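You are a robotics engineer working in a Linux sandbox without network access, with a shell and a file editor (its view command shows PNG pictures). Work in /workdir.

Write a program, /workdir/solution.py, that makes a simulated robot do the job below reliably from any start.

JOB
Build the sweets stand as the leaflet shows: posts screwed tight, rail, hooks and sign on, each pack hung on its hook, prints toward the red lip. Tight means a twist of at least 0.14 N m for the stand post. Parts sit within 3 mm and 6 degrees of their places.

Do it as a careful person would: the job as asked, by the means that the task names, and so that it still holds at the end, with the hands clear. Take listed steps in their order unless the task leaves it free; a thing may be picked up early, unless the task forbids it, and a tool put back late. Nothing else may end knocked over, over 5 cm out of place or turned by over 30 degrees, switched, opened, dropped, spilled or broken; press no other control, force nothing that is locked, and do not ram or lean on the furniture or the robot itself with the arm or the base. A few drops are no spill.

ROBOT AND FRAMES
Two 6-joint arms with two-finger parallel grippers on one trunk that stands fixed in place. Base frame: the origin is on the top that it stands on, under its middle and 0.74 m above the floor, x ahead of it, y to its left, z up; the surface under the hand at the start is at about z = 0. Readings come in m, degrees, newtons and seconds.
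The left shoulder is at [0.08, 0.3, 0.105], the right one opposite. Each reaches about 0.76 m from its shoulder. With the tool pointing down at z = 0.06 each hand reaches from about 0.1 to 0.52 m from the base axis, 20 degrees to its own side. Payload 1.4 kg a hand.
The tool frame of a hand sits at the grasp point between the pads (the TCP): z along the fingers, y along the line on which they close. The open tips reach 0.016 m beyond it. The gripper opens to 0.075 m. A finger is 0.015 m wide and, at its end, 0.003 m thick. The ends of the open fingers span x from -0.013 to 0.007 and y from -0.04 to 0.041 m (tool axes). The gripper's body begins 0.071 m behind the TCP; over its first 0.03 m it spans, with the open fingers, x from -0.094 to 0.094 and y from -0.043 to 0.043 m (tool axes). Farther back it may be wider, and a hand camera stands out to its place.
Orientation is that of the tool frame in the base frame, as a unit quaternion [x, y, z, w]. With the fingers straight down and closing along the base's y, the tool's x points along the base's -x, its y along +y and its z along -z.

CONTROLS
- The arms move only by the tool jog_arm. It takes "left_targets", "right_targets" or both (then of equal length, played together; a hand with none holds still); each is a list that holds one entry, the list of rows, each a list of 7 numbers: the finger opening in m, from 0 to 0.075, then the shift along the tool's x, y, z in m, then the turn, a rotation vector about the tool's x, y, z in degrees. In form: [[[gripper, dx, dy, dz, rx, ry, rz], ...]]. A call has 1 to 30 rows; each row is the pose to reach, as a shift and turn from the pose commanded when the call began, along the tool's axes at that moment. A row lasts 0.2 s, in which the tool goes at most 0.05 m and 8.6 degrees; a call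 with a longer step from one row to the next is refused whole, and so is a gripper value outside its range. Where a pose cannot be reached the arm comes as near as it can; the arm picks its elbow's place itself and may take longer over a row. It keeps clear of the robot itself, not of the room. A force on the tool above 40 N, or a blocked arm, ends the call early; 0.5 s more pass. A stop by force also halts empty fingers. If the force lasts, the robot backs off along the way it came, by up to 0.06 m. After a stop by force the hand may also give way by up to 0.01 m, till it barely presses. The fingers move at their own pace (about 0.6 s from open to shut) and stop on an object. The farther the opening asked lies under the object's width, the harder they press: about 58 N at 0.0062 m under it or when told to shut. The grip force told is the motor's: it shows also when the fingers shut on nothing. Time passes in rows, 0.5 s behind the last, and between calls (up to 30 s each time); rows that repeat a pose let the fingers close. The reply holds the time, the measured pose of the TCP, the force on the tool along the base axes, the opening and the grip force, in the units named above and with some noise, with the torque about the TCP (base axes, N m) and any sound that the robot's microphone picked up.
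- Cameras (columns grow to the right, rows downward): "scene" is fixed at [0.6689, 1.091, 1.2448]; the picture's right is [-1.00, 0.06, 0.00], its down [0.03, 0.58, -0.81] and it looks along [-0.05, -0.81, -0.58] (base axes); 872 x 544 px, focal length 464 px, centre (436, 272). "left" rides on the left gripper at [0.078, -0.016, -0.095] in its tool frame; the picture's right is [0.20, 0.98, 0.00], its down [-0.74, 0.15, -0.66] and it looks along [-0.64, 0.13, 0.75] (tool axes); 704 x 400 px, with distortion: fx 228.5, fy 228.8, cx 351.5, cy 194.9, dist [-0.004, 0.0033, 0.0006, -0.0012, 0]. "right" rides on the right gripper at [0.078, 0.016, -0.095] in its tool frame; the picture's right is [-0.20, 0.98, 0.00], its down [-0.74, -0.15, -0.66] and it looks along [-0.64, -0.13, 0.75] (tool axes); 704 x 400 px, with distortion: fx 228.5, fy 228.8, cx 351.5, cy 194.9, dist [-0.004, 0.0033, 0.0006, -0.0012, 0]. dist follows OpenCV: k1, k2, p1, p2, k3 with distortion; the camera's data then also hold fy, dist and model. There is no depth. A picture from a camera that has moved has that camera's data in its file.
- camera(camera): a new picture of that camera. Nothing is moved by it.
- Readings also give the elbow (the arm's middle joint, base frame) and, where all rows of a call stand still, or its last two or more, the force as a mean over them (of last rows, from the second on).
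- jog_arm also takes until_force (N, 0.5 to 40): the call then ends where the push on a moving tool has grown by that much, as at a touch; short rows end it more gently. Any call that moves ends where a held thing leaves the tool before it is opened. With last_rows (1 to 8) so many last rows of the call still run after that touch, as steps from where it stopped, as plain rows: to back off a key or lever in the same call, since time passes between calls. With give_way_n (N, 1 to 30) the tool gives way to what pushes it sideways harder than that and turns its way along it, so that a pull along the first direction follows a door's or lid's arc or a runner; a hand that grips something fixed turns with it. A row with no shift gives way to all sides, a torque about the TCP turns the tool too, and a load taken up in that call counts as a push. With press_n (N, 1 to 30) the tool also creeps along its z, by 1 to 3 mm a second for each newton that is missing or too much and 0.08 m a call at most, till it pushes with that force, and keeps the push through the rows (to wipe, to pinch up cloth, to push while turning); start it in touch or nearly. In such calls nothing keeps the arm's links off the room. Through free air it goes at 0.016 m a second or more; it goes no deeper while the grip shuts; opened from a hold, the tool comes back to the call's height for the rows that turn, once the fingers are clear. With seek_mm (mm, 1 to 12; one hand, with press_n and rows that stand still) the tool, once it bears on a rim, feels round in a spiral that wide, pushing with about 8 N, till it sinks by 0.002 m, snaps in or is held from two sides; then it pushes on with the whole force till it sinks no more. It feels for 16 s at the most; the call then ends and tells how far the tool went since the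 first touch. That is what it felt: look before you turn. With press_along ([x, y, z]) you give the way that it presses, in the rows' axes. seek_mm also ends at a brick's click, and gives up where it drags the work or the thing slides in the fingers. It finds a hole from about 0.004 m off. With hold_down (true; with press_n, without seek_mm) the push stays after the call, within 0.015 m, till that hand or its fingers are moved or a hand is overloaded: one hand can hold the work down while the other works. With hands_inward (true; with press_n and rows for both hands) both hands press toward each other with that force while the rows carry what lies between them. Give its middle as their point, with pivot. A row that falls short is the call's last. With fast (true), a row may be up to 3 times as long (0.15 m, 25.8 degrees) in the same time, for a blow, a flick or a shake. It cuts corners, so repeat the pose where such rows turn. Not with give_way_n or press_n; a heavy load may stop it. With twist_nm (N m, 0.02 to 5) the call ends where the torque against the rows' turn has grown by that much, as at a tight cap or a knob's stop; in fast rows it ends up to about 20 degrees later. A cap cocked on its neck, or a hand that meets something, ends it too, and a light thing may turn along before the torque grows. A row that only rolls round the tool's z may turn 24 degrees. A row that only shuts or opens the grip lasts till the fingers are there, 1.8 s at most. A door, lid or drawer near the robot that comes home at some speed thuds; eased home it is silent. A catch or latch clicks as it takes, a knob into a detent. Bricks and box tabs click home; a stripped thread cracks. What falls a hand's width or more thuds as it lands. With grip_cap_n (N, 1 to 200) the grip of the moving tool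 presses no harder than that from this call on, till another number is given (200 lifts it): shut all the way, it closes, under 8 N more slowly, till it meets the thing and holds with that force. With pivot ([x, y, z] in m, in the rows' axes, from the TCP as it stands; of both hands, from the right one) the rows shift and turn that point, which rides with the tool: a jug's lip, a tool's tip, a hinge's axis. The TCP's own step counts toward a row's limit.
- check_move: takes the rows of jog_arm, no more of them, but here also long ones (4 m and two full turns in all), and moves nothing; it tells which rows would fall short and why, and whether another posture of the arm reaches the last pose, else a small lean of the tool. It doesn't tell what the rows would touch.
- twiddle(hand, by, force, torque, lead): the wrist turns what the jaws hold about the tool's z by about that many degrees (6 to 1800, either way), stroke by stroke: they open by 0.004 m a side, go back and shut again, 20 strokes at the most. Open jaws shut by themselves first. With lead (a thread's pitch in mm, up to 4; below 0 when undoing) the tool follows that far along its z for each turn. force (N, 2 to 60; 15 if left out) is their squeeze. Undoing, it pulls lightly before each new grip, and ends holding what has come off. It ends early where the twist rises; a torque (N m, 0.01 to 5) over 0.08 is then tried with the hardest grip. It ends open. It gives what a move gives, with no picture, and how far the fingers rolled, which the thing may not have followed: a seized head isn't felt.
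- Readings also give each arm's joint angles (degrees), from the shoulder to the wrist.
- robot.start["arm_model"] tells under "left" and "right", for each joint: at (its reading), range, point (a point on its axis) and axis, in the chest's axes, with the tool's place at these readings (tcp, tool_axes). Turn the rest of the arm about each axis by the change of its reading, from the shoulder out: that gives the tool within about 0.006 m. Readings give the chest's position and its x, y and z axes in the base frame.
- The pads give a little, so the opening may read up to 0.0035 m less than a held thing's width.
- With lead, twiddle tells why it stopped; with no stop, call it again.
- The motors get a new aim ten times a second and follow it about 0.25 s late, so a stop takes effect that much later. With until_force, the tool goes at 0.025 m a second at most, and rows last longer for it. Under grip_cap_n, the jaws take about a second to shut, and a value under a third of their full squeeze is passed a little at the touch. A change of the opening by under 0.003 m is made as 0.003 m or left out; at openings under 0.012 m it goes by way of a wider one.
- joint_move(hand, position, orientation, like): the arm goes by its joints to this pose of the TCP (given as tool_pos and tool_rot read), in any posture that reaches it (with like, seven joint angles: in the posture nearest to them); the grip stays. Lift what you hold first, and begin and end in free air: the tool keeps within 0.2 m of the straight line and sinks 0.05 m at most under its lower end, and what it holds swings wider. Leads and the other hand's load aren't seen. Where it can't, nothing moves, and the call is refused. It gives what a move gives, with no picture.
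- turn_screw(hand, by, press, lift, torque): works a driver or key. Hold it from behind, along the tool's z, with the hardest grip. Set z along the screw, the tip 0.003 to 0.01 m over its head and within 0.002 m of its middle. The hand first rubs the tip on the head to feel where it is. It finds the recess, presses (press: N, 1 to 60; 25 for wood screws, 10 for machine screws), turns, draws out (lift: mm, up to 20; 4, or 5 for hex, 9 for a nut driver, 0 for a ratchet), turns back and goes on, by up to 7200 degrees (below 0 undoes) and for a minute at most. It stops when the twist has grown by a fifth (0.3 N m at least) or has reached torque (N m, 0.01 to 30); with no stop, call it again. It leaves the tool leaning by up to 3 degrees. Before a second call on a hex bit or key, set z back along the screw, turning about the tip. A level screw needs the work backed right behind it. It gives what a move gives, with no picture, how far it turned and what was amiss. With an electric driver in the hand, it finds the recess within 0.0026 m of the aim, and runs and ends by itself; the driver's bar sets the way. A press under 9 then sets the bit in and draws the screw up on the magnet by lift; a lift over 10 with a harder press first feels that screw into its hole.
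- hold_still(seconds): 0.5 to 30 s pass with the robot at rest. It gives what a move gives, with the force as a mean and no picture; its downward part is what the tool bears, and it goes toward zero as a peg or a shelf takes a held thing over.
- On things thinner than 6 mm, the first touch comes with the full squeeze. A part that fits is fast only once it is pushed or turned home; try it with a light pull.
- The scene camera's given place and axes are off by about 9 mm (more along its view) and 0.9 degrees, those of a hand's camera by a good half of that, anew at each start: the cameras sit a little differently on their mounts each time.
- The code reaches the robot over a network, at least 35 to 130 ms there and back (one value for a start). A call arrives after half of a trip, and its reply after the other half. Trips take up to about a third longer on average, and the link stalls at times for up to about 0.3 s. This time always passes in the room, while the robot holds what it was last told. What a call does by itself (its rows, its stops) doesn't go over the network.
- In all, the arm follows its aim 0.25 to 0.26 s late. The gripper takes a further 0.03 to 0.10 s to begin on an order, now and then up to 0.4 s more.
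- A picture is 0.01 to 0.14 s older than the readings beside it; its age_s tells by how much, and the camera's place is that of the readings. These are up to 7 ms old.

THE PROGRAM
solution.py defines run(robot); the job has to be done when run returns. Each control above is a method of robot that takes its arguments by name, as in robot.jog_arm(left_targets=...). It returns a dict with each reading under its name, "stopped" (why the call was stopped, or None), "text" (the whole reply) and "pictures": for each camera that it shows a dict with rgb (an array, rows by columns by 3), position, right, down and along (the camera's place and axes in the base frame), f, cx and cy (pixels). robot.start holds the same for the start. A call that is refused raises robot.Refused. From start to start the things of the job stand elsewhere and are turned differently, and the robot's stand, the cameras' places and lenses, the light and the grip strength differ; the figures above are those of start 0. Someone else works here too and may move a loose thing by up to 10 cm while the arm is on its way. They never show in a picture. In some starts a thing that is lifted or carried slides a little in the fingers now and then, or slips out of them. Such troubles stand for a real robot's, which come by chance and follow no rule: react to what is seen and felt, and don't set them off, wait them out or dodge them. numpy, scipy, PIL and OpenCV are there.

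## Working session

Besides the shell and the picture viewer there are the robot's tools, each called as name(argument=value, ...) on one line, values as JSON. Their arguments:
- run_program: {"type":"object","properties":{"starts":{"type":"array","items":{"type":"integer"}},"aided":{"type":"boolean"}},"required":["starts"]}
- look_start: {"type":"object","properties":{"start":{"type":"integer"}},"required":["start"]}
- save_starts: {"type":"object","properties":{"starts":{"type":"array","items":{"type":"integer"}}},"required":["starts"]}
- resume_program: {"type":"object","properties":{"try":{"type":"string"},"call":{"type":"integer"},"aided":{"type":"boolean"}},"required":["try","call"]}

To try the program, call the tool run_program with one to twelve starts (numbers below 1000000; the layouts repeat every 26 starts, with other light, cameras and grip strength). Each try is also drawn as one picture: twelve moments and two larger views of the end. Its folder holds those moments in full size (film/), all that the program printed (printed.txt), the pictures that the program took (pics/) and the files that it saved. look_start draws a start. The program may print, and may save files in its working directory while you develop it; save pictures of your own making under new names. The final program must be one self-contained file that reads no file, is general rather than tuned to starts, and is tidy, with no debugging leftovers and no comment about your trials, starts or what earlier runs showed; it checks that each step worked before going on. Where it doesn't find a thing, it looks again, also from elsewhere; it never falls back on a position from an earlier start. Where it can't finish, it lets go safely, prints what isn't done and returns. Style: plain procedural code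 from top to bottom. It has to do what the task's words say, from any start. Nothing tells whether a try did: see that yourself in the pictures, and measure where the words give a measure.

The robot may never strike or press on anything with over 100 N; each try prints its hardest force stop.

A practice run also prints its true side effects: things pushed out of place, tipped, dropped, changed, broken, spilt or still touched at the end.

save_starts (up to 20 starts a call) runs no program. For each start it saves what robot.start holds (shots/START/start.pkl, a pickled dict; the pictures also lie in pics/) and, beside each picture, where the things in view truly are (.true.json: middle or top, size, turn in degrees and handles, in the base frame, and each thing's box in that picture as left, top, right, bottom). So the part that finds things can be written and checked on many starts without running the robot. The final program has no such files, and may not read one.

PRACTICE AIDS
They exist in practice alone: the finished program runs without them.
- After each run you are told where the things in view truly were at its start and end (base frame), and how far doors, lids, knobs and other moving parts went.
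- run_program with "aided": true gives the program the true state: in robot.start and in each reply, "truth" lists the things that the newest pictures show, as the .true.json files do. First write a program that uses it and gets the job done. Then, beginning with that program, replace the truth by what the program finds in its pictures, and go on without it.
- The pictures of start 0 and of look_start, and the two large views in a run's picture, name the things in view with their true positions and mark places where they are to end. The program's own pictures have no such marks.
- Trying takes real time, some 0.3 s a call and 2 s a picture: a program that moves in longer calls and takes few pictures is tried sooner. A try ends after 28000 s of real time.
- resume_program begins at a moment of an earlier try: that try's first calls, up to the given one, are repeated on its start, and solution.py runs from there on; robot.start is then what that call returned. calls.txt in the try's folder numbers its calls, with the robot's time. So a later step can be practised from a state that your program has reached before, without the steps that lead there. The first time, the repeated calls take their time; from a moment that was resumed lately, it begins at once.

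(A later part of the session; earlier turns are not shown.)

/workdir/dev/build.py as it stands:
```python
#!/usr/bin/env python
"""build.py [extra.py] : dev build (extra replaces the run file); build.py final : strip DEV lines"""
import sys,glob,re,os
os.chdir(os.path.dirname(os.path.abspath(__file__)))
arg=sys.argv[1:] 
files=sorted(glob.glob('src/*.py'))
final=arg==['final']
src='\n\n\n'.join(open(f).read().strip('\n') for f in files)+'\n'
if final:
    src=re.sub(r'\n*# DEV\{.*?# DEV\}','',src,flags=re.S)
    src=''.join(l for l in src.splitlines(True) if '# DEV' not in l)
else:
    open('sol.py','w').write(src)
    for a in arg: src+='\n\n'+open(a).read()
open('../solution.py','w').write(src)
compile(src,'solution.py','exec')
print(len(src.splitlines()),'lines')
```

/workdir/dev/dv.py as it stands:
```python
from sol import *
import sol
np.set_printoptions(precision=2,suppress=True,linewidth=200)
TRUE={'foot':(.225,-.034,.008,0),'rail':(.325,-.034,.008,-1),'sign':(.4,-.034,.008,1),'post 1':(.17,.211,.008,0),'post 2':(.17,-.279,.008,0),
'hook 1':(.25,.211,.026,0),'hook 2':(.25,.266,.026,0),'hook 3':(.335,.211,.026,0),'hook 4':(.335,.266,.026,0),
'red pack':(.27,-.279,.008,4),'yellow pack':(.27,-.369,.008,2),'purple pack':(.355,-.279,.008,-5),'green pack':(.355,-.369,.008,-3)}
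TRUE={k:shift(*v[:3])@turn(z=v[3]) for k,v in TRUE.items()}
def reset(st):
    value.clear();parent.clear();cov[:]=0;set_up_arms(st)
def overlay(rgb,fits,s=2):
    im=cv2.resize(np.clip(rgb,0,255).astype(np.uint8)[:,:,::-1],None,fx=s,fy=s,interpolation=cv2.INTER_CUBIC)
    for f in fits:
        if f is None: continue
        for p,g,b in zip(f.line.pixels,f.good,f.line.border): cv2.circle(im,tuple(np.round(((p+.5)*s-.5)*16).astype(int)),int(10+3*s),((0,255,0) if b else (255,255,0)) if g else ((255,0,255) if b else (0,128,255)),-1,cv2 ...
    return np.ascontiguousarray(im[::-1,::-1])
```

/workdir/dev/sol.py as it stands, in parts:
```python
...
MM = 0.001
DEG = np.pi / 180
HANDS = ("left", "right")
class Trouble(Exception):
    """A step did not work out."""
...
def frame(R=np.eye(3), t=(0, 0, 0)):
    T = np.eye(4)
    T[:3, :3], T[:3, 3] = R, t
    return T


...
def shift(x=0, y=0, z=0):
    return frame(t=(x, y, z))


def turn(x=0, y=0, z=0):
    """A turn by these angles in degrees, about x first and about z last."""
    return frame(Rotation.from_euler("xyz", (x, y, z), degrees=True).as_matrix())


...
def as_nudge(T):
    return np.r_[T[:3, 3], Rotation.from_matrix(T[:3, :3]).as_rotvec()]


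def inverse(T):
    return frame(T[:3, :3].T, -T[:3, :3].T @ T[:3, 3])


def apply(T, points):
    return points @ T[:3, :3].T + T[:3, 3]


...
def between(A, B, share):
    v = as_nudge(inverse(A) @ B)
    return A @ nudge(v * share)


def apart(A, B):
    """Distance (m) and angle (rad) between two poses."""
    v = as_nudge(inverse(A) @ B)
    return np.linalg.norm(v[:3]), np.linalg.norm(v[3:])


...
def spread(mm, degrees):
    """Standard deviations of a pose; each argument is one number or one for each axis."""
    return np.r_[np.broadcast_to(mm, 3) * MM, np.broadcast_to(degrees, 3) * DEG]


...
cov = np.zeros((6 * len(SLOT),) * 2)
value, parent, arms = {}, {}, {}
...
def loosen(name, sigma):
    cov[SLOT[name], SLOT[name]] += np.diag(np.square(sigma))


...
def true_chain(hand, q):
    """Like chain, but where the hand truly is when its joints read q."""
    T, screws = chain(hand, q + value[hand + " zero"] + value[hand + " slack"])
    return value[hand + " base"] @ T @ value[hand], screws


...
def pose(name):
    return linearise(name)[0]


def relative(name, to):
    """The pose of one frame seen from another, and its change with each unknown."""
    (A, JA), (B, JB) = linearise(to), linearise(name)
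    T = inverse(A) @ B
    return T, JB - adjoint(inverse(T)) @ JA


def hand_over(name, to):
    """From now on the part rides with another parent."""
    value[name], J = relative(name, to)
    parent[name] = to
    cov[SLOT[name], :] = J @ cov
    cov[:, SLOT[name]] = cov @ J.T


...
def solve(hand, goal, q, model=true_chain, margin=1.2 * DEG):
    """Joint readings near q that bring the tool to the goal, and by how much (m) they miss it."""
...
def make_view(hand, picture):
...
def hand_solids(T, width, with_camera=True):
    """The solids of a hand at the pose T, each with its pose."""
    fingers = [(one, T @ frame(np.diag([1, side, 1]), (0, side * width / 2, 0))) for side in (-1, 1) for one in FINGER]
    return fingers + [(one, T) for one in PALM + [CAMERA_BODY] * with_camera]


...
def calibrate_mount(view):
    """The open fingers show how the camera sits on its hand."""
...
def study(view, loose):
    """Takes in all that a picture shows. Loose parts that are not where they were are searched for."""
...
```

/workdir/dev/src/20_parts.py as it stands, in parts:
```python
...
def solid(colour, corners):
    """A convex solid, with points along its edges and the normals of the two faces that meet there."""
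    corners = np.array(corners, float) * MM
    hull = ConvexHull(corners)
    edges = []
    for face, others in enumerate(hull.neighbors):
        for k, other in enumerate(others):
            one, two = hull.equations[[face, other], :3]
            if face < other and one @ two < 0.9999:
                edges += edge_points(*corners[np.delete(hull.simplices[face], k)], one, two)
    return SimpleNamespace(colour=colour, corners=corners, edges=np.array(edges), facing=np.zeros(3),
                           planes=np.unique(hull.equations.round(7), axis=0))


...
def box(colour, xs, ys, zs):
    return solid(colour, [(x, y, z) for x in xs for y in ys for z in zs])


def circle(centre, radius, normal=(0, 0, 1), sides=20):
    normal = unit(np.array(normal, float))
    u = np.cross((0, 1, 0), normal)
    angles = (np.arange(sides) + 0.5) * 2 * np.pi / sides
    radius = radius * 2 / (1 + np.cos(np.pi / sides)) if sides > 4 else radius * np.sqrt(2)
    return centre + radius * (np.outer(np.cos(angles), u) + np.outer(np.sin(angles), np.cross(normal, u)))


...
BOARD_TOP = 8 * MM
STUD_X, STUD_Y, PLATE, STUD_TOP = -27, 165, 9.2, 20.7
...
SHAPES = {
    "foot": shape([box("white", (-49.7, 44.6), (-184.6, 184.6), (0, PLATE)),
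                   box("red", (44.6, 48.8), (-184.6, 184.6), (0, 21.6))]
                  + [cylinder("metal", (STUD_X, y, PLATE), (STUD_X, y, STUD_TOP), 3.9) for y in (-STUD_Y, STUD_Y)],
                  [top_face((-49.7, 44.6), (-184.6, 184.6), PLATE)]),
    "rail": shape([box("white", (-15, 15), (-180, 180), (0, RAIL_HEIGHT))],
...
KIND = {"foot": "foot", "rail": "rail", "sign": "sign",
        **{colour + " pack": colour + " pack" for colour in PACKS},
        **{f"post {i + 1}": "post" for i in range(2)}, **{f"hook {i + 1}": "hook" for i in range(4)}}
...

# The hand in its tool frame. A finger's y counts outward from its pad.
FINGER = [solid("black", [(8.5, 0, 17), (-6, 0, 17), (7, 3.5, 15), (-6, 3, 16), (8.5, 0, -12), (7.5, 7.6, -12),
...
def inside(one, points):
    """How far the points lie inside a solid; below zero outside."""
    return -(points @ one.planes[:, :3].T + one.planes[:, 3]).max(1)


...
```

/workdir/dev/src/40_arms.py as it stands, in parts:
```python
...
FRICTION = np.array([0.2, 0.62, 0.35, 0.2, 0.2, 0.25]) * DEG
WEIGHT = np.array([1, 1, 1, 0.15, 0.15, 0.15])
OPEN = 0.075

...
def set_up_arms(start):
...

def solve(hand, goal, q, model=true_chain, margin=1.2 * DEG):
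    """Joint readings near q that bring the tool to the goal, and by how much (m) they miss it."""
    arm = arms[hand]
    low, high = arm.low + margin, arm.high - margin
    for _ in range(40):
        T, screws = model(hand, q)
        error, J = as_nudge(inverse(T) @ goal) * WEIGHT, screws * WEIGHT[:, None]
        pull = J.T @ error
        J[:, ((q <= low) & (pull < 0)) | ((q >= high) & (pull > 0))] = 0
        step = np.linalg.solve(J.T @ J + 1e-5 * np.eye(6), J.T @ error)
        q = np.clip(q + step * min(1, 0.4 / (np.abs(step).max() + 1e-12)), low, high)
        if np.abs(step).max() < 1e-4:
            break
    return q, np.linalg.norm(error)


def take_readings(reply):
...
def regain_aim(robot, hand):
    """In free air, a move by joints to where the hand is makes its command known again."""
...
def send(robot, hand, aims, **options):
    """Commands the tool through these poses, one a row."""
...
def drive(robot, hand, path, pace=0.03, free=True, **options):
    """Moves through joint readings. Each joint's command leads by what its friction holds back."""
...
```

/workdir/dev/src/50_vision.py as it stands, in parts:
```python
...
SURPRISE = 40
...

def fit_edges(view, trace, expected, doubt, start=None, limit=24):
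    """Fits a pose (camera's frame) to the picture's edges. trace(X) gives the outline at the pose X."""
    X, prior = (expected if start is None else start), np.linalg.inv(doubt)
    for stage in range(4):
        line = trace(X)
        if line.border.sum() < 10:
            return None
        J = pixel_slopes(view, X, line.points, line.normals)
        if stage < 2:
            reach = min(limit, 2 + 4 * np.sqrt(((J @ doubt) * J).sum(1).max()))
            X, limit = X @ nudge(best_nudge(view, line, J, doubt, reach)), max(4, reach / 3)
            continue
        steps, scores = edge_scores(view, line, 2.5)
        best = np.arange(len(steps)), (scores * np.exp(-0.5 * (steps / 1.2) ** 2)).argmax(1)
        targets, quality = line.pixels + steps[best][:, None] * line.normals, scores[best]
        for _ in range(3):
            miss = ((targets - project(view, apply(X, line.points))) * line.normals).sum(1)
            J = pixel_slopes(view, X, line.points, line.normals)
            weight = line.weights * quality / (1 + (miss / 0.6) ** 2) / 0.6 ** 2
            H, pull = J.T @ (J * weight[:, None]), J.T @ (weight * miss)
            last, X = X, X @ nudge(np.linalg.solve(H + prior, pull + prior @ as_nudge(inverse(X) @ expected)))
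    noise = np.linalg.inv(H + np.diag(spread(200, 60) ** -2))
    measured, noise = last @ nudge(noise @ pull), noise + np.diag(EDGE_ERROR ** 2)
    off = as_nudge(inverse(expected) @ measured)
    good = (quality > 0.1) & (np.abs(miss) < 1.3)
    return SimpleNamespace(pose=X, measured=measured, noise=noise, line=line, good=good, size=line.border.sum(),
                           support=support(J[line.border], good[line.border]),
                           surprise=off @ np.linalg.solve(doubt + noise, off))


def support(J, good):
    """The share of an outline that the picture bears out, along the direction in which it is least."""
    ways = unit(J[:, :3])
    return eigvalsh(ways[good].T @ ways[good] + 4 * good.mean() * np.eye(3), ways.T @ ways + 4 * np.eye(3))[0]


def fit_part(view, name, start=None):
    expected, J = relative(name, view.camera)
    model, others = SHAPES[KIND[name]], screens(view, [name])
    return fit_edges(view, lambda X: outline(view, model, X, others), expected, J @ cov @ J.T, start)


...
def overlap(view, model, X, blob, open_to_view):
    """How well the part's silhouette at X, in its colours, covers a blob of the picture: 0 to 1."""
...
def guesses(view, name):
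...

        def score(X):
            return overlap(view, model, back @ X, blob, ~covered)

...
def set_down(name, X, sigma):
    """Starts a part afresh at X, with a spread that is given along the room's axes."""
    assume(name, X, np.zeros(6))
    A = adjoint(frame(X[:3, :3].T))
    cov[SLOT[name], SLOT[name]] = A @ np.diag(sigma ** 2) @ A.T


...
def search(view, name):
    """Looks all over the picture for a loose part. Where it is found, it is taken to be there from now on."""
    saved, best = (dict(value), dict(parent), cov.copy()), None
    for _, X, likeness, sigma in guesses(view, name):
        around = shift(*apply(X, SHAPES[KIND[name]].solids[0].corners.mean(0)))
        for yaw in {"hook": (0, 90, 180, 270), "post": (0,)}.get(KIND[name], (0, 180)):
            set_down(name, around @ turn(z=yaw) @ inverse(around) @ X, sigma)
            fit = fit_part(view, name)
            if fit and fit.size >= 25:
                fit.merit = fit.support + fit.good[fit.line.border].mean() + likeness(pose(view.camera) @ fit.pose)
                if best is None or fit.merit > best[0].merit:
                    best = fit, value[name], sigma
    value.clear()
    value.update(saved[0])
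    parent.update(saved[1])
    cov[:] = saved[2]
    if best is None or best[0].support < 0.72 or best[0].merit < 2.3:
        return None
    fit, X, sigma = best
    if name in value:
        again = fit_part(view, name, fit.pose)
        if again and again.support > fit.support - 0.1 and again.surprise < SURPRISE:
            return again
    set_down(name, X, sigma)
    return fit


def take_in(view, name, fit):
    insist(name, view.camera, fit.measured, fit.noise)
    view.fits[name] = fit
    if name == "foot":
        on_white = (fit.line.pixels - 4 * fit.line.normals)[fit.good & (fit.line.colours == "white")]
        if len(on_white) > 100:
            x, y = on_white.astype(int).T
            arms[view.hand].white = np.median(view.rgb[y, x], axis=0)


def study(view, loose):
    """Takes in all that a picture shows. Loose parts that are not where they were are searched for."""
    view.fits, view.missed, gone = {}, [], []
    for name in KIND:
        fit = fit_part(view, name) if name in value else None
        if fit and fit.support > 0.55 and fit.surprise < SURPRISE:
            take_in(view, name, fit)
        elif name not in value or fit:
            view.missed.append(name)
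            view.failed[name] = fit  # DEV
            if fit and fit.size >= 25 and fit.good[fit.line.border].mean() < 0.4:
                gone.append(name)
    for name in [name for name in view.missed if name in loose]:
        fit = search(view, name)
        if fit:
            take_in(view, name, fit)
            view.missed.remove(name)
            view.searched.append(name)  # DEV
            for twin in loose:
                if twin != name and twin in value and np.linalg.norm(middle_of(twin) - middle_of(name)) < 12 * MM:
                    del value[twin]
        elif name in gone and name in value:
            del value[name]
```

View /workdir/v/a.png

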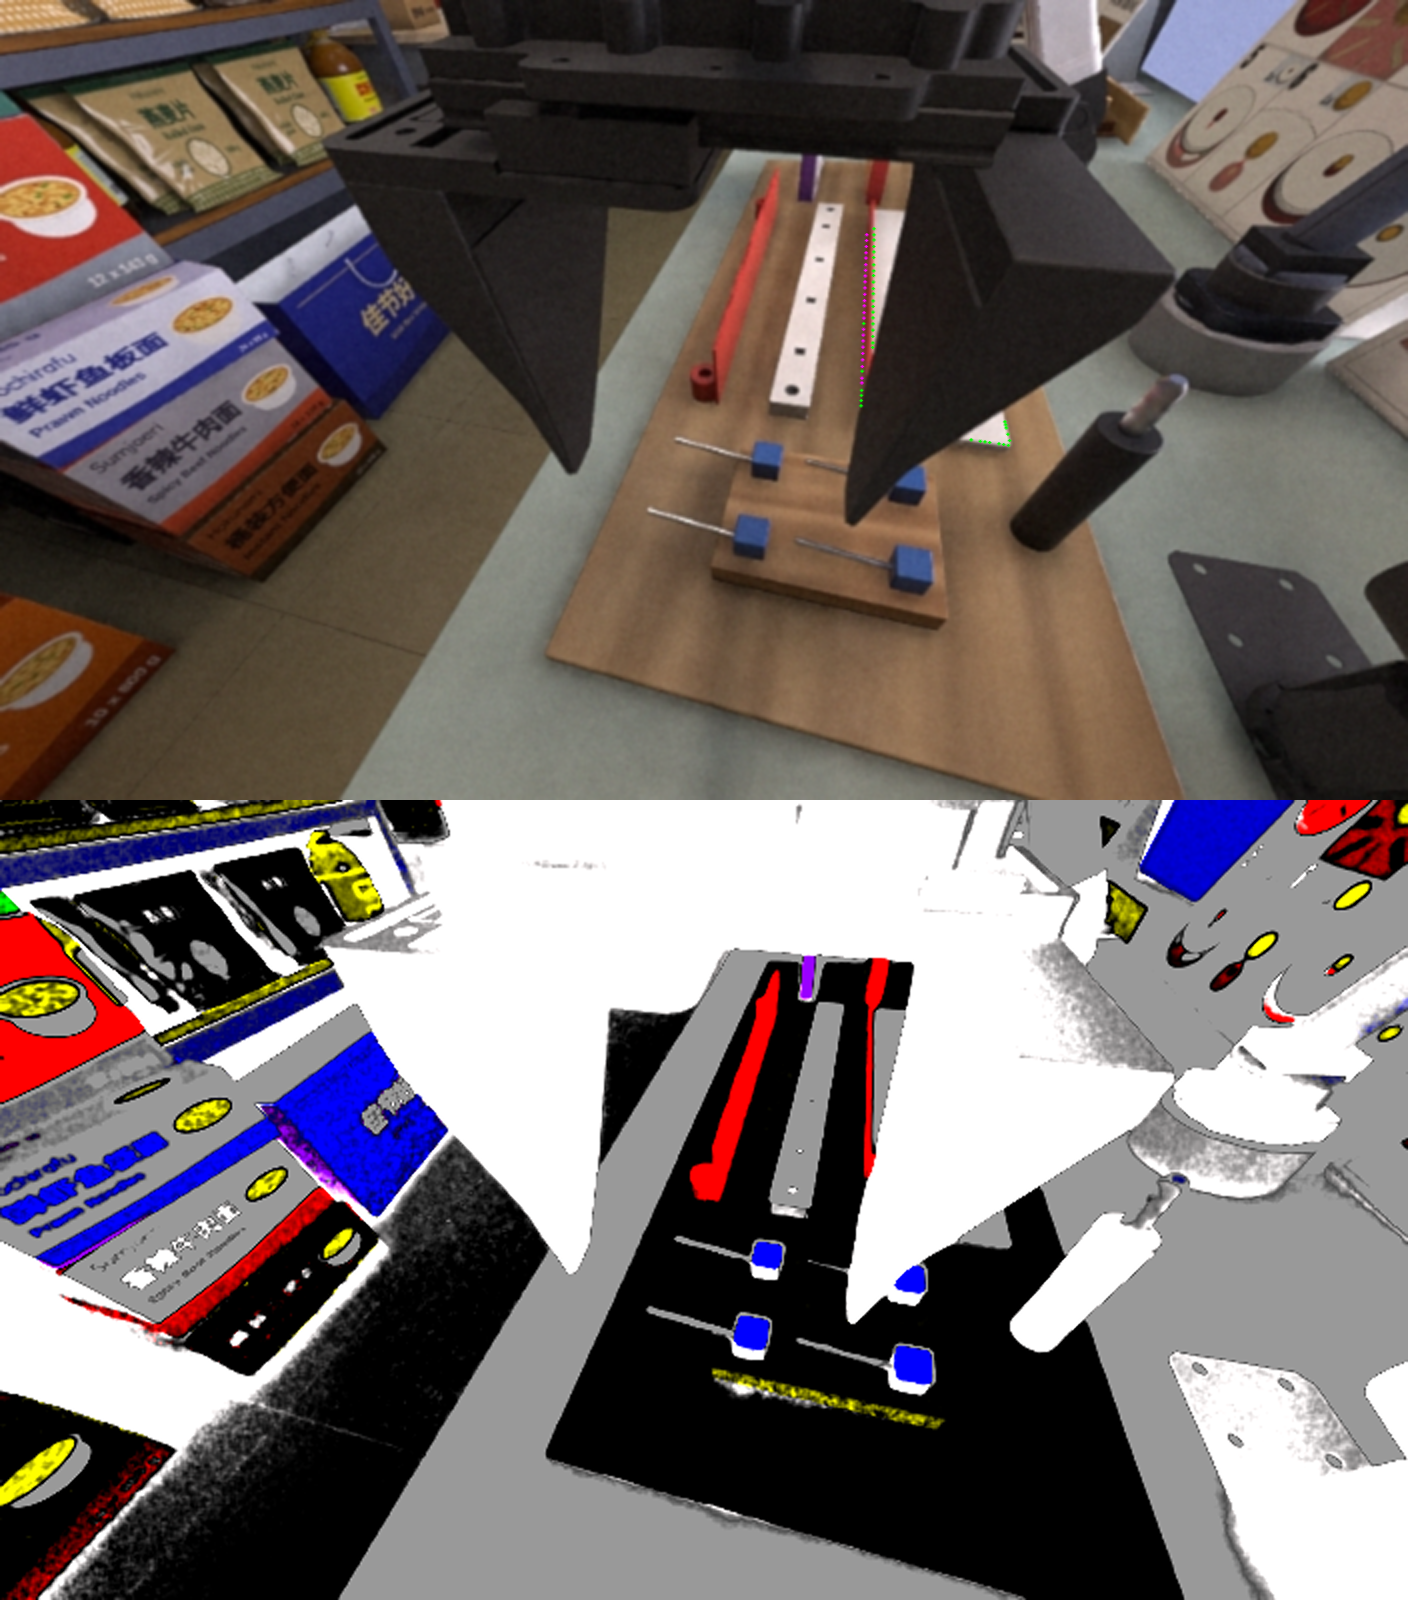

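```bash
cd /workdir/dev; python - <<'E'
p='src/50_vision.py';s=open(p).read()
def rep(a,b):
    global s
    assert a in s,a; s=s.replace(a,b)
rep("        def score(X):\n            return overlap(view, model, back @ X, blob, ~covered)","        def score(X, blob=blob):\n            return overlap(view, model, back @ X, blob, ~covered)")
rep('''    if name in value:
        again = fit_part(view, name, fit.pose)
        if again and again.support > fit.support - 0.1 and again.surprise < SURPRISE:
            return again
    set_down(name, X, sigma)
    return fit
''','''    if name not in value or surprise(view, name, fit) > SURPRISE:
        set_down(name, X, sigma)
    return fit
''')
rep('''    off = as_nudge(inverse(expected) @ measured)
''','')
rep('''support=support(J[line.border], good[line.border]),
                           surprise=off @ np.linalg.solve(doubt + noise, off))''','''support=support(J[line.border], good[line.border]), share=good[line.border].mean())''')
rep('''def fit_part(view, name, start=None):''','''def surprise(view, name, fit):
    """How far a fit lies from what was believed, in squared standard deviations."""
    expected, J = relative(name, view.camera)
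    off = as_nudge(inverse(expected) @ fit.measured)
    return off @ np.linalg.solve(J @ cov @ J.T + fit.noise, off)


def fit_part(view, name):''')
rep("expected, J @ cov @ J.T, start)","expected, J @ cov @ J.T)")
rep("def fit_edges(view, trace, expected, doubt, start=None, limit=24):","def fit_edges(view, trace, expected, doubt, limit=24):")
rep("X, prior = (expected if start is None else start), np.linalg.inv(doubt)","X, prior = expected, np.linalg.inv(doubt)")
rep("fit.support + fit.good[fit.line.border].mean() + likeness","fit.support + fit.share + likeness")
rep("fit.good[fit.line.border].mean() < 0.4","fit.share < 0.4")
rep("fit.support > 0.55 and fit.surprise < SURPRISE","fit.support > 0.55 and surprise(view, name, fit) < SURPRISE")
rep("def take_in(view, name, fit):\n","def take_in(view, name, fit):\n    fit.surprise = surprise(view, name, fit)  # DEV\n")
rep("            view.failed[name] = fit  # DEV\n","            view.failed[name] = fit  # DEV\n            if fit: fit.surprise = surprise(view, name, fit)  # DEV\n")
open(p,'w').write(s)
E
./build.py; python t1.py 99; cat e_survey.py; ls ../runs/015_start1
```

```text
817 lines
0.93 0.95 1 6.1s [-2.9   2.84 -0.2  -0.   -0.04 -1.01] 0.0/0 0.2/-0 0.6/-0 0.6/-0 0.5/-0 0.9/-0 0.4/-0 0.3/0 0.4/0 0.9/-0 0.6/-0 0.8/-0 1.0/0
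    2:fot,ral,sin,puk,grk,rek,po1,ho1,ho2,ho3,ho4 4:po2 9:yek
0.97 0.95 2 6.2s [14.22  5.29 -0.16  0.01 -0.05 -0.23] 0.0/0 0.1/180 0.6/-0 0.5/-0 0.5/-0 0.7/0 0.3/-0 0.5/0 0.3/0 0.9/-1 0.6/0 1.1/0 0.8/0
    2:fot,ral,sin,puk,grk,rek,po1,ho1,ho2,ho3,ho4 5:po2 9:yek
0.91 0.90 4 6.0s [-1.56  6.7  -0.13  0.   -0.04 -0.94] 0.0/0 0.2/180 0.7/-0 0.4/0 0.5/-0 0.6/-0 0.3/-0 0.5/0 0.1/0 0.6/0 0.9/-0 1.1/-0 1.0/0
    2:fot,ral,sin,rek,po1,ho1,ho2,ho3,ho4 3:puk 5:po2 9:yek,grk
0.90 0.93 5 6.2s [-1.08  1.98 -0.14 -0.01 -0.03  0.11] 0.0/0 0.2/180 0.5/0 0.4/0 0.4/0 0.8/0 0.4/-0 0.3/0 0.3/0 0.7/-0 0.4/-1 0.6/1 0.8/-0
    2:fot,ral,sin,rek,po1,ho1,ho2,ho3 1:ho4 3:puk 4:po2 9:yek,grk
0.91 0.84 6 5.8s [-17.03   5.39  -0.16  -0.    -0.03  -0.62] 0.0/0 0.2/180 0.4/-0 0.3/0 0.3/0 0.6/0 0.3/0 0.1/0 0.4/0 1.0/-0 0.7/0 1.0/-0 0.7/1
    2:fot,ral,sin,puk,yek,grk,rek,po1,po2,ho1,ho2,ho3,ho4
0.92 0.88 7 6.5s [-4.4   9.59 -0.09  0.   -0.02 -0.61] 0.0/0 0.2/-0 0.4/-0 0.4/0 2.2/7 0.7/0 0.4/-0 0.3/0 0.5/0 0.8/-0 0.8/-0 0.4/1 0.7/0
    2:fot,ral,sin,grk,rek,ho1,ho2,ho3,ho4 3:puk 5:po1,po2 9:yek,grk
0.88 0.95 8 5.6s [-6.03  6.97 -0.2  -0.01 -0.04 -1.51] 0.0/0 0.3/180 0.5/-0 0.3/0 0.5/-0 0.5/-0 0.3/0 0.5/0 0.3/0 0.9/-0 0.6/0 1.1/-0 0.8/0
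    2:fot,ral,sin,grk,rek,po1,ho1,ho2,ho3,ho4 3:puk 5:po2 9:yek,grk
0.95 0.97 9 6.0s [-1.3  -1.95 -0.11  0.   -0.03  0.36] 0.0/0 0.2/180 0.4/-0 0.3/0 0.4/0 0.6/-0 0.1/0 0.6/0 0.7/0 1.0/-0 0.7/0 1.1/-0 0.7/0
    2:fot,ral,sin,yek,rek,po1,ho1,ho2,ho3,ho4 3:puk 5:po2 9:fot,grk
SURVEY=np.array([[1,5,84,73,90,1],[16,-11,98,86,91,16],[54,3,83,84,98,38],[42,8,80,84,81,-47],[43,2,88,86,90,-92],[24,-7,99,86,70,-66],[5,-5,95,80,90,-85]])*DEG
def run(robot):
    set_up_arms(robot.start);out=[]
    for h in HANDS:
        for k,q in enumerate(SURVEY):
            r=drive(robot,h,[q]);
            if k==0: regain_aim(robot,h);r=take_readings(robot.hold_still(seconds=.5))
            c=robot.camera(camera=h);r.pop('text');out.append((h,r,c['pictures'][h]))
        drive(robot,h,[SURVEY[0]])
    pickle.dump(({k:v for k,v in robot.start.items()},out),open('views.pkl','wb'))
calls.txt
film
film.png
pics
printed.txt
solution.py
views.pkl
```

```bash
cd /workdir/dev; python - <<'E'
p='src/20_parts.py';s=open(p).read()
def rep(a,b):
    global s
    assert a in s,a; s=s.replace(a,b)
rep('''    """A convex solid, with points along its edges and the normals of the two faces that meet there."""''','''    """A convex solid: its planes, points on its skin, and points on its edges with the normals that meet there."""''')
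rep('''    return SimpleNamespace(colour=colour, corners=corners, edges=np.array(edges), facing=np.zeros(3),
                           planes=np.unique(hull.equations.round(7), axis=0))
''','''    skin = np.concatenate([face_points(*corners[face]) for face in hull.simplices])
    skin = skin[np.unique(skin // (4 * MM), axis=0, return_index=True)[1]]
    return SimpleNamespace(colour=colour, corners=corners, edges=np.array(edges), facing=np.zeros(3),
                           planes=np.unique(hull.equations.round(7), axis=0), skin=np.r_[corners, skin])


def face_points(a, b, c):
    u, v = np.meshgrid(*(np.linspace(0, 1, int(np.linalg.norm(end - a) / (3 * MM)) + 2) for end in (b, c)))
    within = u + v <= 1
    return a + np.outer(u[within], b - a) + np.outer(v[within], c - a)
''')
rep('''# The hand in its tool frame.''','''HOOK_SEAT = box("wood", (-25, 70), (-30, 30), (-18, 0))

# The hand in its tool frame.''')
open(p,'w').write(s)
E
cat > src/60_moves.py <<'E'
# ---------------------------------------------------------------- moving and looking

ROOMY = 0.03
LOOKOUTS = np.array([(54, 3, 83, 84, 98, 38), (42, 8, 80, 84, 81, -47), (43, 2, 88, 86, 90, -92),
                     (24, -7, 99, 86, 70, -66), (5, -5, 95, 80, 90, -85), (16, -11, 98, 86, 91, 16)]) * DEG
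PARKED = np.array([1, 5, 84, 73, 90, 1]) * DEG


def attitude(heading, pitch):
    """The tool pointing down with its camera looking along the heading, then raised toward it by the pitch."""
    return turn(y=180 - pitch, z=heading)


def other_hand(hand):
    return HANDS[1 - HANDS.index(hand)]


def reach(hand, goal):
    """Joint readings for a pose of the tool, or None where it is out of reach."""
    arm = arms[hand]
    for seed in (arm.q, LOOKOUTS[1], LOOKOUTS[0]):
        q, miss = solve(hand, goal, seed)
        if miss < 0.3 * MM:
            return q
    return None


def obstacles(hand, ignore=()):
    """Points on all that a hand must keep clear of."""
    other = other_hand(hand)
    solids = hand_solids(pose(other), arms[other].width)
    for name in KIND:
        if name in value and parent[name] != hand and name not in ignore:
            seat = [HOOK_SEAT] if KIND[name] == "hook" and parent[name] is None else []
            solids += [(one, pose(name)) for one in SHAPES[KIND[name]].solids + seat]
    return np.concatenate([apply(X, one.skin) for one, X in solids])


def clearance(solids, cloud):
    """The least gap between the solids and the obstacles or the board, as far as ROOMY."""
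    least = ROOMY
    for one, X in solids:
        corners = apply(X, one.corners)
        low, high = corners.min(0), corners.max(0)
        near = cloud[((cloud > low - least) & (cloud < high + least)).all(1)]
        least = min(least, low[2] - BOARD_TOP, -inside(one, apply(inverse(X), near)).max(initial=-ROOMY))
    return least


def with_load(hand, T, width):
    """The solids of a hand at the pose T and of what it holds."""
    name = arms[hand].holds
    load = [(one, T @ value[name]) for one in SHAPES[KIND[name]].solids] if name else []
    return hand_solids(T, width) + load


def raised(hand, q, height):
    """Joint readings near q with the tool at that height or above. The tool leans where it must."""
    T = true_chain(hand, q)[0]
    return solve(hand, shift(z=max(0, height - T[2, 3])) @ T, q, care=0.02)[0]


def plan(hand, goal):
    """A way to these joint readings: straight if that is free, else over the top."""
    arm, cloud = arms[hand], obstacles(hand)

    def gap(q):
        return clearance(with_load(hand, true_chain(hand, q)[0], max(arm.width, arm.grip)), cloud)

    enough = min(20 * MM, gap(arm.q) - 2 * MM, gap(goal) - 2 * MM)
    lowest = min(true_chain(hand, q)[0][2, 3] for q in (arm.q, goal))
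    best = -np.inf, None
    for height in lowest + np.arange(0, 0.3, 0.025):
        way = [arm.q, raised(hand, arm.q, height), raised(hand, goal, height), goal]
        legs = [np.linspace(a, b, int(np.abs(b - a).max() / (2.5 * DEG)) + 2) for a, b in zip(way, way[1:])]
        ends = min(gap(q) for q in np.r_[legs[0], legs[2]])
        middle = min(gap(q) for q in legs[1])
        if ends >= enough and middle >= (20 * MM if len(legs[1]) > 4 else enough):
            return way[1:]
        best = max(best, (min(ends, middle), way[1:]), key=lambda found: found[0])
    if best[0] < min(enough, 5 * MM):
        raise Trouble("no free way for the " + hand + " hand")
    return best[1]


def travel(robot, hand, goal):
    """Goes through free air to joint readings, pausing at the corners of the way."""
    way = plan(hand, goal)
    reply = drive(robot, hand, [q for corner in way for q in (corner, corner)])
    if reply["stopped"]:
        raise Trouble(f"the {hand} hand was stopped on its way: {reply['stopped']}")
    regain_aim(robot, hand)


def glide(robot, hand, goal, pace=0.012, **options):
    """Moves the tool along a straight line."""
    start, q, way = pose(hand), arms[hand].q, []
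    count = int(apart(start, goal)[0] / 0.015) + 1
    for i in range(count):
        q = solve(hand, between(start, goal, (i + 1) / count), q)[0]
        way.append(q)
    return drive(robot, hand, way, pace, **options)


def set_grip(robot, hand, opening, **options):
    arms[hand].grip = opening
    return send(robot, hand, [arms[hand].aim] * 2, **options)


def loose_parts():
    return [name for name in KIND if parent.get(name) is None or name not in value]


def look(robot, hand, wanted=()):
    """Takes a picture with that hand's camera and takes in what it shows."""
    view = make_view(hand, robot.camera(camera=hand)["pictures"][hand])
    if arms[hand].width > OPEN - 1.5 * MM:
        calibrate_mount(view)
    study(view, [name for name in loose_parts() if name in wanted or name not in value])
    dev_view(view)  # DEV
    return view


def park(robot, hand):
    if np.abs(arms[hand].q - PARKED).max() > 5 * DEG:
        travel(robot, hand, PARKED)


def survey(robot):
    """Both hands look over the bench from several sides. That finds the parts and shows what is off in the arms."""
    for hand in HANDS:
        calibrate_mount(make_view(hand, robot.start["pictures"][hand]))
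        drive(robot, hand, [PARKED])
        regain_aim(robot, hand)
    for hand in HANDS:
        for q in LOOKOUTS:
            drive(robot, hand, [q])
            look(robot, hand, KIND)
        drive(robot, hand, [PARKED])
E
python - <<'E'
p='/workdir/dev/src/40_arms.py';s=open(p).read()
def rep(a,b):
    global s
    assert a in s,a; s=s.replace(a,b)
rep('WEIGHT = np.array([1, 1, 1, 0.15, 0.15, 0.15])\n','')
rep('''margin=1.2 * DEG):
    """Joint readings near q that bring the tool to the goal, and by how much (m) they miss it."""
    arm = arms[hand]
''','''margin=1.2 * DEG, care=0.15):
    """Joint readings near q that bring the tool to the goal, and by how much they miss it (a radian counts as care)."""
    arm, weight = arms[hand], np.repeat([1, care], 3)
''')
rep('* WEIGHT, screws * WEIGHT[:, None]','* weight, screws * weight[:, None]')
open(p,'w').write(s)
E
cat > src/90_dev.py <<'E'
# DEV{
DEV = SimpleNamespace(n=0, robot=None, calls=0, quiet=False, last=None)


def dev_overlay(view, s=2):
    im = cv2.resize(np.clip(view.rgb, 0, 255).astype(np.uint8)[:, :, ::-1], None, fx=s, fy=s, interpolation=cv2.INTER_CUBIC)
    for f in {**view.failed, **view.fits}.values():
        if f is None:
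            continue
        for p, g, b in zip(f.line.pixels, f.good, f.line.border):
            cv2.circle(im, tuple(np.round(((p + .5) * s - .5) * 16).astype(int)), int(8 + 3 * s),
                       ((0, 255, 0) if b else (255, 255, 0)) if g else ((255, 0, 255) if b else (0, 128, 255)), -1, cv2.LINE_AA, 4)
    return np.ascontiguousarray(im[::-1, ::-1])


def dev_view(view):
    DEV.n += 1
    if DEV.robot is None:
        return
    cv2.imwrite(f"o{DEV.n:03d}.jpg", dev_overlay(view), [cv2.IMWRITE_JPEG_QUALITY, 88])
    short = lambda n: n[:2] + n[-1] if n[-1] != "k" else n[:3]
    dlog(f"o{DEV.n}", view.hand[0], *["%s%s:%.2f/%d" % ("*" * (n in view.searched), short(n), f.support, f.surprise) for n, f in view.fits.items()],
         "|", *["%s:%.2f/%d" % (short(n), f.support, f.surprise) for n, f in view.failed.items() if f])


def dlog(*a):
    if DEV.robot is not None:
        with open("log.txt", "a") as f:
            print(f"[{DEV.calls}]", *a, file=f)


def mmdeg(v):
    v = as_nudge(v) if np.ndim(v) == 2 else v
    return "(" + " ".join("%.1f" % x for x in np.r_[v[:3] / MM, v[3:] / DEG]) + ")"


def dev_save(tag):
    dlog("CHECKPOINT", tag)
    pickle.dump((DEV.calls, DEV.n, value, parent, cov, arms), open(f"cp_{tag.replace(' ', '')}.pkl", "wb"))


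def dev_load(blob):
    DEV.calls, DEV.n, v, p, c, a = pickle.loads(blob)
    value.update(v), parent.update(p), arms.update(a)
    cov[:] = c


class DevRobot:
    def __init__(self, robot):
        self.robot, self.start, self.Refused = robot, robot.start, robot.Refused
        DEV.robot = self

    def __getattr__(self, name):
        def call(**k):
            try:
                r = getattr(self.robot, name)(**k)
            finally:
                DEV.calls += 1
            DEV.last = r
            opts = {a: b for a, b in k.items() if "targets" not in a and a not in ("position", "orientation", "like", "camera", "hand")}
            if name not in ("camera", "joint_move") and (opts or r.get("stopped") or "sound" in r["text"].lower() or "heard" in r["text"].lower()):
                keys = [key for key in r if key not in ("text", "pictures", "truth", "stopped") and not key.startswith(("left_", "right_", "chest"))]
                dlog(name, opts, r.get("stopped"), {key: r[key] for key in keys})
            return r
        return call
# DEV}
E
cat > e1.py <<'E'
def run(robot):
    robot=DevRobot(robot);set_up_arms(robot.start);survey(robot);dev_save('survey')
    hand,other='left','right'
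    name=max(('post 1','post 2'),key=lambda n:pose(n)[1,3])
    # holder
    set_grip(robot,other,0)
    F=pose('foot');spot=F@shift(0,-.11,PLATE*MM+.016)@attitude(60,5)
    travel(robot,other,reach(other,shift(z=.02)@spot));glide(robot,other,shift(z=.002)@spot)
    r=send(robot,other,[arms[other].aim]*8,press_n=12,hold_down=True);print(r['text'])
    dlog('holder',mmdeg(inverse(spot)@pose(other)))
    def grasp(): return shift(*pose(name)[:3,3])@shift(z=.088)@attitude(-60,0)
    set_grip(robot,hand,.05)
    travel(robot,hand,reach(hand,shift(z=.05)@grasp()));look(robot,hand,[name]);look(robot,other)
    glide(robot,hand,grasp());look(robot,hand,[name])
    for i in range(3):
        dlog('err',mmdeg(inverse(grasp())@pose(hand)))
        glide(robot,hand,grasp())
    dlog('err',mmdeg(inverse(grasp())@pose(hand)))
    r=set_grip(robot,hand,0);print(r['text'])
    hand_over(name,hand);arms[hand].holds=name;loosen(name,spread(1,1.5));dlog('held',mmdeg(value[name]))
    glide(robot,hand,shift(z=.04)@pose(hand));look(robot,hand);dlog('held',mmdeg(inverse(turn(y=180))@value[name]))
    def goal(h):
        T=pose('foot')@shift(STUD_X*MM,STUD_Y*MM,STUD_TOP*MM+h)
        return min((T@turn(z=a)@inverse(value[name]) for a in range(0,360,2)),key=lambda G:apart(G,attitude(-60,0))[1])
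    def err():
        X=relative(name,'foot')[0];return mmdeg(np.r_[X[:3,3]-np.array([STUD_X,STUD_Y,STUD_TOP])*MM,np.cross([0,0,1],X[:3,2])])
    travel(robot,hand,reach(hand,goal(.02)));look(robot,hand);dlog(err());look(robot,other);dlog(err())
    for h in (.01,.004,.003,.003):
        glide(robot,hand,goal(h));dlog('a',err());look(robot,hand);dlog('b',err())
    dev_save('above')
    for h in (0,-.003,-.006,-.009):
        glide(robot,hand,goal(h),free=False);dlog(h,err(),arms[hand].force)
    look(robot,hand);dlog(err());dev_save('on')
    r=robot.twiddle(hand=hand,by=360,force=15,lead=1.5);print(r['text']);take_readings(r);dlog(err());robot.camera(camera=hand);robot.camera(camera=other)
E
./build.py e1.py
```

```text
1071 lines
```

run_program(starts=[1], aided=true)

```text
start 1: the program ran to its end; ended at 142 s after 65 calls; force stops 0; side effects: stand foot is still touched; picture: runs/016_start1/film.png
truly, at the start (base frame, m): hook rail middle [0.325, -0.034, 0.016], turned 89.0 degrees; header sign middle [0.4, -0.034, 0.037], turned 91.0 degrees; display hook middle [0.362, 0.211, 0.028], turned 90.0 degrees; haw flakes pack middle [0.27, -0.279, 0.056], turned 94.0 degrees; display hook middle [0.362, 0.266, 0.028], turned 90.0 degrees; mint drops pack middle [0.355, -0.369, 0.056], turned 87.0 degrees; display hook middle [0.277, 0.211, 0.028], turned 90.0 degrees; ginger candy pack middle [0.27, -0.369, 0.056], turned 92.0 degrees; display hook middle [0.277, 0.266, 0.028], turned 90.0 degrees; plum candy pack middle [0.355, -0.279, 0.056], turned 85.0 degrees; stand post middle [0.17, -0.279, 0.072], turned 90.0 degrees; stand post middle [0.17, 0.211, 0.072], turned 90.0 degrees; hook block middle [0.293, 0.238, 0.017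], turned 90.0 degrees; spice box middle [0.355, 0.517, 0.035], turned 87.0 degrees; sesame paste jar middle [0.235, 0.52, 0.033], turned 94.0 degrees; sweets stand board middle [0.285, -0.034, 0.004], turned 90.0 degrees
truly, at the end (base frame, m): hook rail middle [0.325, -0.034, 0.016], turned 89.0 degrees; header sign middle [0.4, -0.034, 0.037], turned 91.0 degrees; display hook middle [0.362, 0.211, 0.028], turned 90.0 degrees; haw flakes pack middle [0.27, -0.279, 0.056], turned 94.0 degrees; display hook middle [0.362, 0.266, 0.028], turned 90.0 degrees; mint drops pack middle [0.355, -0.369, 0.056], turned 87.0 degrees; display hook middle [0.277, 0.211, 0.028], turned 90.0 degrees; ginger candy pack middle [0.27, -0.369, 0.056], turned 92.0 degrees; display hook middle [0.277, 0.266, 0.028], turned 90.0 degrees; plum candy pack middle [0.355, -0.279, 0.056], turned 85.0 degrees; stand post middle [0.17, -0.279, 0.072], turned 90.0 degrees; stand post middle [0.198, 0.131, 0.086], turned -14.0 degrees; stand foot middle [0.224, -0.034, 0.019], turned 90.0 degrees; sweets stand board middle [0.285, -0.034, 0.004], turned 90.0 degrees; hook block middle [0.293, 0.239, 0.017], turned 90.0 degrees; sweets stand leaflet middle [-0.162, 0.189, 0.145], turned 96.0 degrees
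0.99, -0.43, -0.66]
left_wrist_torque: [0.03, 0.01, -0.03]
left_width: 0.0751
left_finger_force: 0.0
left_joint angles: [0.6, 5.1, 0.0, 84.2, 73.1, 90.0, 0.7]
left_elbow: [0.1029, 0.3, 0.3679]
right_tool_pos: [0.2274, -0.1519, 0.0337]
right_tool_rot: [-0.497, 0.867, 0.019, 0.007]
right_force: [1.0, 0.8, 12.3]
right_mean force: [0.99, 0.59, 11.05]
right_still pressing with: 12
right_wrist_torque: [0.06, 0.04, 0.04]
right_width: 0.0
right_finger_force: 42.8
right_joint angles: [43.2, 1.3, 0.0, 124.3, 53.1, 88.0, -16.4]
right_elbow: [0.0789, -0.282, 0.3691]
right joints allow a turn about the tool's z of: [140.0, -100.0]
chest position: [-0.0001, -0.0, 0.1049]
chest axes: [[1.0, 0.0, 0.0001], [0.0, 1.0, -0.0001], [-0.0001, 0.0001, 1.0]]
time: 66.7
left_tool_pos: [0.1698, 0.207, 0.0945]
left_tool_rot: [0.521, 0.853, -0.013, 0.008]
left_force: [-0.1, 0.2, -0.2]
left_mean force: [0.53, 0.5, 0.17]
left_wrist_torque: [0.02, 0.02, -0.03]
left_width: 0.0246
left_finger_force: 54.9
left_joint angles: [44.4, -20.2, 0.0, 127.8, 71.2, 88.8, -18.4]
left_elbow: [0.0089, 0.3502, 0.353]
right_tool_pos: [0.2274, -0.1518, 0.0337]
right_tool_rot: [-0.496, 0.868, 0.02, 0.008]
right_force: [0.7, 1.1, 15.0]
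right_mean force: [1.49, 1.11, 13.65]
right_still pressing with: 12
right_wrist_torque: [-0.02, 0.0, 0.08]
right_width: 0.0
right_finger_force: 42.2
right_joint angles: [43.2, 1.3, 0.0, 124.3, 53.1, 88.1, -16.3]
right_elbow: [0.0789, -0.282, 0.3691]
left joints allow a turn about the tool's z of: [110.0, -150.0]
chest position: [-0.0001, -0.0, 0.1049]
chest axes: [[1.0, 0.0, 0.0001], [0.0, 1.0, -0.0001], [-0.0001, 0.0001, 1.0]]
time: 142.4
left_tool_pos: [0.1956, 0.1246, 0.1014]
left_tool_rot: [0.999, 0.043, -0.001, 0.018]
left_force: [-0.8, -1.0, 0.7]
left_mean force: [0.41, -1.11, 0.47]
left_wrist_torque: [-0.05, 0.03, 0.04]
left_width: 0.0748
left_finger_force: 0.1
left_joint angles: [62.1, -17.1, 0.0, 124.5, 70.9, 89.0, -113.0]
left_elbow: [0.033, 0.351, 0.3568]
right_tool_pos: [0.2275, -0.1518, 0.0337]
right_tool_rot: [-0.496, 0.868, 0.019, 0.008]
right_force: [1.6, 2.2, 13.9]
right_mean force: [1.64, 0.94, 13.71]
right_still pressing with: 12
right_wrist_torque: [-0.02, 0.04, 0.05]
right_width: 0.0
right_finger_force: 42.0
right_joint angles: [43.2, 1.2, 0.0, 124.3, 53.0, 88.1, -16.3]
right_elbow: [0.0789, -0.282, 0.3691]
chest position: [-0.0001, -0.0, 0.1049]
chest axes: [[1.0, 0.0, 0.0001], [0.0, 1.0, -0.0001], [-0.0001, 0.0001, 1.0]]
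fingers rolled: 108.0
strokes: 4
```

```bash
cd /workdir/runs/016_start1; ls; tail -n +13 log.txt | cut -c1-260; tail -22 calls.txt | cut -c1-150; python -c "
import cv2,numpy as np
I=[cv2.resize(cv2.imread(f'o{i:03d}.jpg'),(704,400),interpolation=cv2.INTER_AREA) for i in (13,14,15,16,17,18,21,23)]
cv2.imwrite('/workdir/v/a.png',np.vstack([np.hstack(I[i:i+2]) for i in range(0,8,2)]))"
```

```text
calls.txt
cp_above.pkl
cp_on.pkl
cp_survey.pkl
film
film.png
log.txt
o001.jpg
o002.jpg
o003.jpg
o004.jpg
o005.jpg
o006.jpg
o007.jpg
o008.jpg
o009.jpg
o010.jpg
o011.jpg
o012.jpg
o013.jpg
o014.jpg
o015.jpg
o016.jpg
o017.jpg
o018.jpg
o019.jpg
o020.jpg
o021.jpg
o022.jpg
o023.jpg
pics
printed.txt
solution.py
[30] CHECKPOINT survey
[34] jog_arm {'press_n': 12, 'hold_down': True} None {'time': 54.2, "right joints allow a turn about the tool's z of": [140.0, -100.0]}
[34] holder (-0.5 0.0 -1.8 -0.0 0.3 -0.1)
[37] o13 l fot:0.80/2 ral:1.00/1 sin:1.00/1 po1:0.78/1 ho1:1.00/2 ho2:1.00/0 ho3:0.88/3 ho4:0.85/1 |
[38] o14 r fot:1.00/2 ral:1.00/1 sin:0.88/3 pur:0.55/2 red:1.00/5 po1:0.86/1 |
[40] o15 l fot:0.87/1 ral:1.00/1 sin:1.00/0 po1:0.86/2 ho1:1.00/1 ho2:1.00/0 ho3:0.91/1 ho4:0.84/1 |
[40] err (-1.0 0.1 -1.9 -0.1 -0.5 0.2)
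[41] err (-0.3 0.3 -0.0 0.1 0.3 -0.0)
[42] err (-0.4 0.3 -0.3 -0.0 -0.0 -0.0)
[43] err (0.6 -0.3 -0.1 -0.1 -0.2 0.1)
[44] held (-0.1 0.4 88.1 -114.7 -138.4 0.1)
[46] o16 l fot:0.92/2 ral:1.00/0 sin:1.00/3 po1:0.76/0 ho1:1.00/1 ho2:1.00/1 ho3:0.84/2 ho4:0.83/2 |
[46] held (0.1 0.4 -88.6 0.6 0.6 78.8)
[48] o17 l fot:0.95/5 ral:0.98/0 sin:0.80/0 po1:0.79/0 po2:1.00/2 ho1:0.86/1 ho2:0.95/3 ho3:0.95/3 ho4:0.84/1 |
[48] (0.1 -1.9 19.3 0.1 0.2 -0.0)
[49] o18 r fot:1.00/2 ral:1.00/1 sin:0.96/3 pur:0.62/2 red:1.00/5 |
[49] (0.1 -1.9 19.3 0.2 0.2 -0.0)
[50] a (0.2 -0.4 10.8 -0.1 -0.3 0.0)
[51] o19 l fot:0.95/5 ral:1.00/0 sin:0.81/0 po1:0.81/0 po2:1.00/1 ho1:0.81/2 ho2:0.96/5 ho3:0.93/2 ho4:0.77/1 |
[51] b (-0.0 -0.8 10.6 -0.3 -0.2 0.0)
[52] a (-0.1 0.0 2.6 0.2 0.1 -0.0)
[53] o20 l fot:0.96/6 ral:0.98/2 sin:0.87/4 po1:0.75/0 po2:0.80/8 ho1:0.92/2 ho2:0.93/6 ho3:0.91/5 ho4:0.91/1 |
[53] b (0.1 -0.7 2.6 0.2 0.1 -0.0)
[54] a (0.3 -0.4 3.2 -0.1 0.1 0.0)
[55] o21 l fot:0.94/2 ral:0.97/0 sin:0.81/0 po1:0.76/0 po2:1.00/2 ho1:0.81/2 ho2:0.95/2 ho3:0.94/2 ho4:0.92/1 |
[55] b (0.1 -0.2 3.1 -0.1 0.1 0.0)
[56] a (-0.1 -0.4 3.8 -0.1 -0.2 0.0)
[57] o22 l fot:0.91/4 ral:0.97/2 sin:0.91/3 po1:0.77/0 po2:1.00/1 ho1:0.96/2 ho2:0.91/1 ho3:0.86/3 ho4:0.82/1 |
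[57] b (0.1 -0.2 3.8 -0.1 -0.2 0.0)
[57] CHECKPOINT above
[58] 0 (-0.5 1.1 -1.6 0.1 0.1 -0.0) [-1.1  0.8 -1.2]
[59] -0.003 (-0.3 -0.1 -3.6 0.1 0.0 -0.0) [1.6 0.2 0.4]
[60] -0.006 (0.5 0.7 -7.0 0.1 0.0 -0.0) [ 0.9 -1.   0.8]
[61] -0.009 (0.4 -1.6 -8.5 -0.3 -0.1 0.0) [ 2.6 -2.2  2.1]
[62] o23 l fot:0.90/6 ral:1.00/0 sin:0.78/0 po1:0.70/8 po2:1.00/4 ho1:0.91/2 ho2:0.95/2 ho3:0.92/2 ho4:0.92/0 |
[62] (0.7 -1.4 -8.2 -0.2 -0.2 0.0)
[62] CHECKPOINT on
[63] twiddle {'by': 360, 'force': 15, 'lead': 1.5} None {'time': 142.4, 'fingers rolled': 108.0, 'strokes': 4}
[63] (0.3 -0.7 -16.0 -0.1 -1.5 0.0)
44 66.7 s jog_arm
45 68.6 s jog_arm
46 68.7 s camera
47 71.5 s jog_arm
48 71.5 s camera
49 71.8 s camera
50 72.9 s jog_arm
51 73.0 s camera
52 74.2 s jog_arm
53 74.2 s camera
54 75.4 s jog_arm
55 75.4 s camera
56 76.6 s jog_arm
57 76.7 s camera
58 77.8 s jog_arm
59 78.8 s jog_arm
60 79.8 s jog_arm
61 80.8 s jog_arm
62 80.8 s camera
63 142.4 s twiddle
64 142.4 s camera
65 142.5 s camera
```

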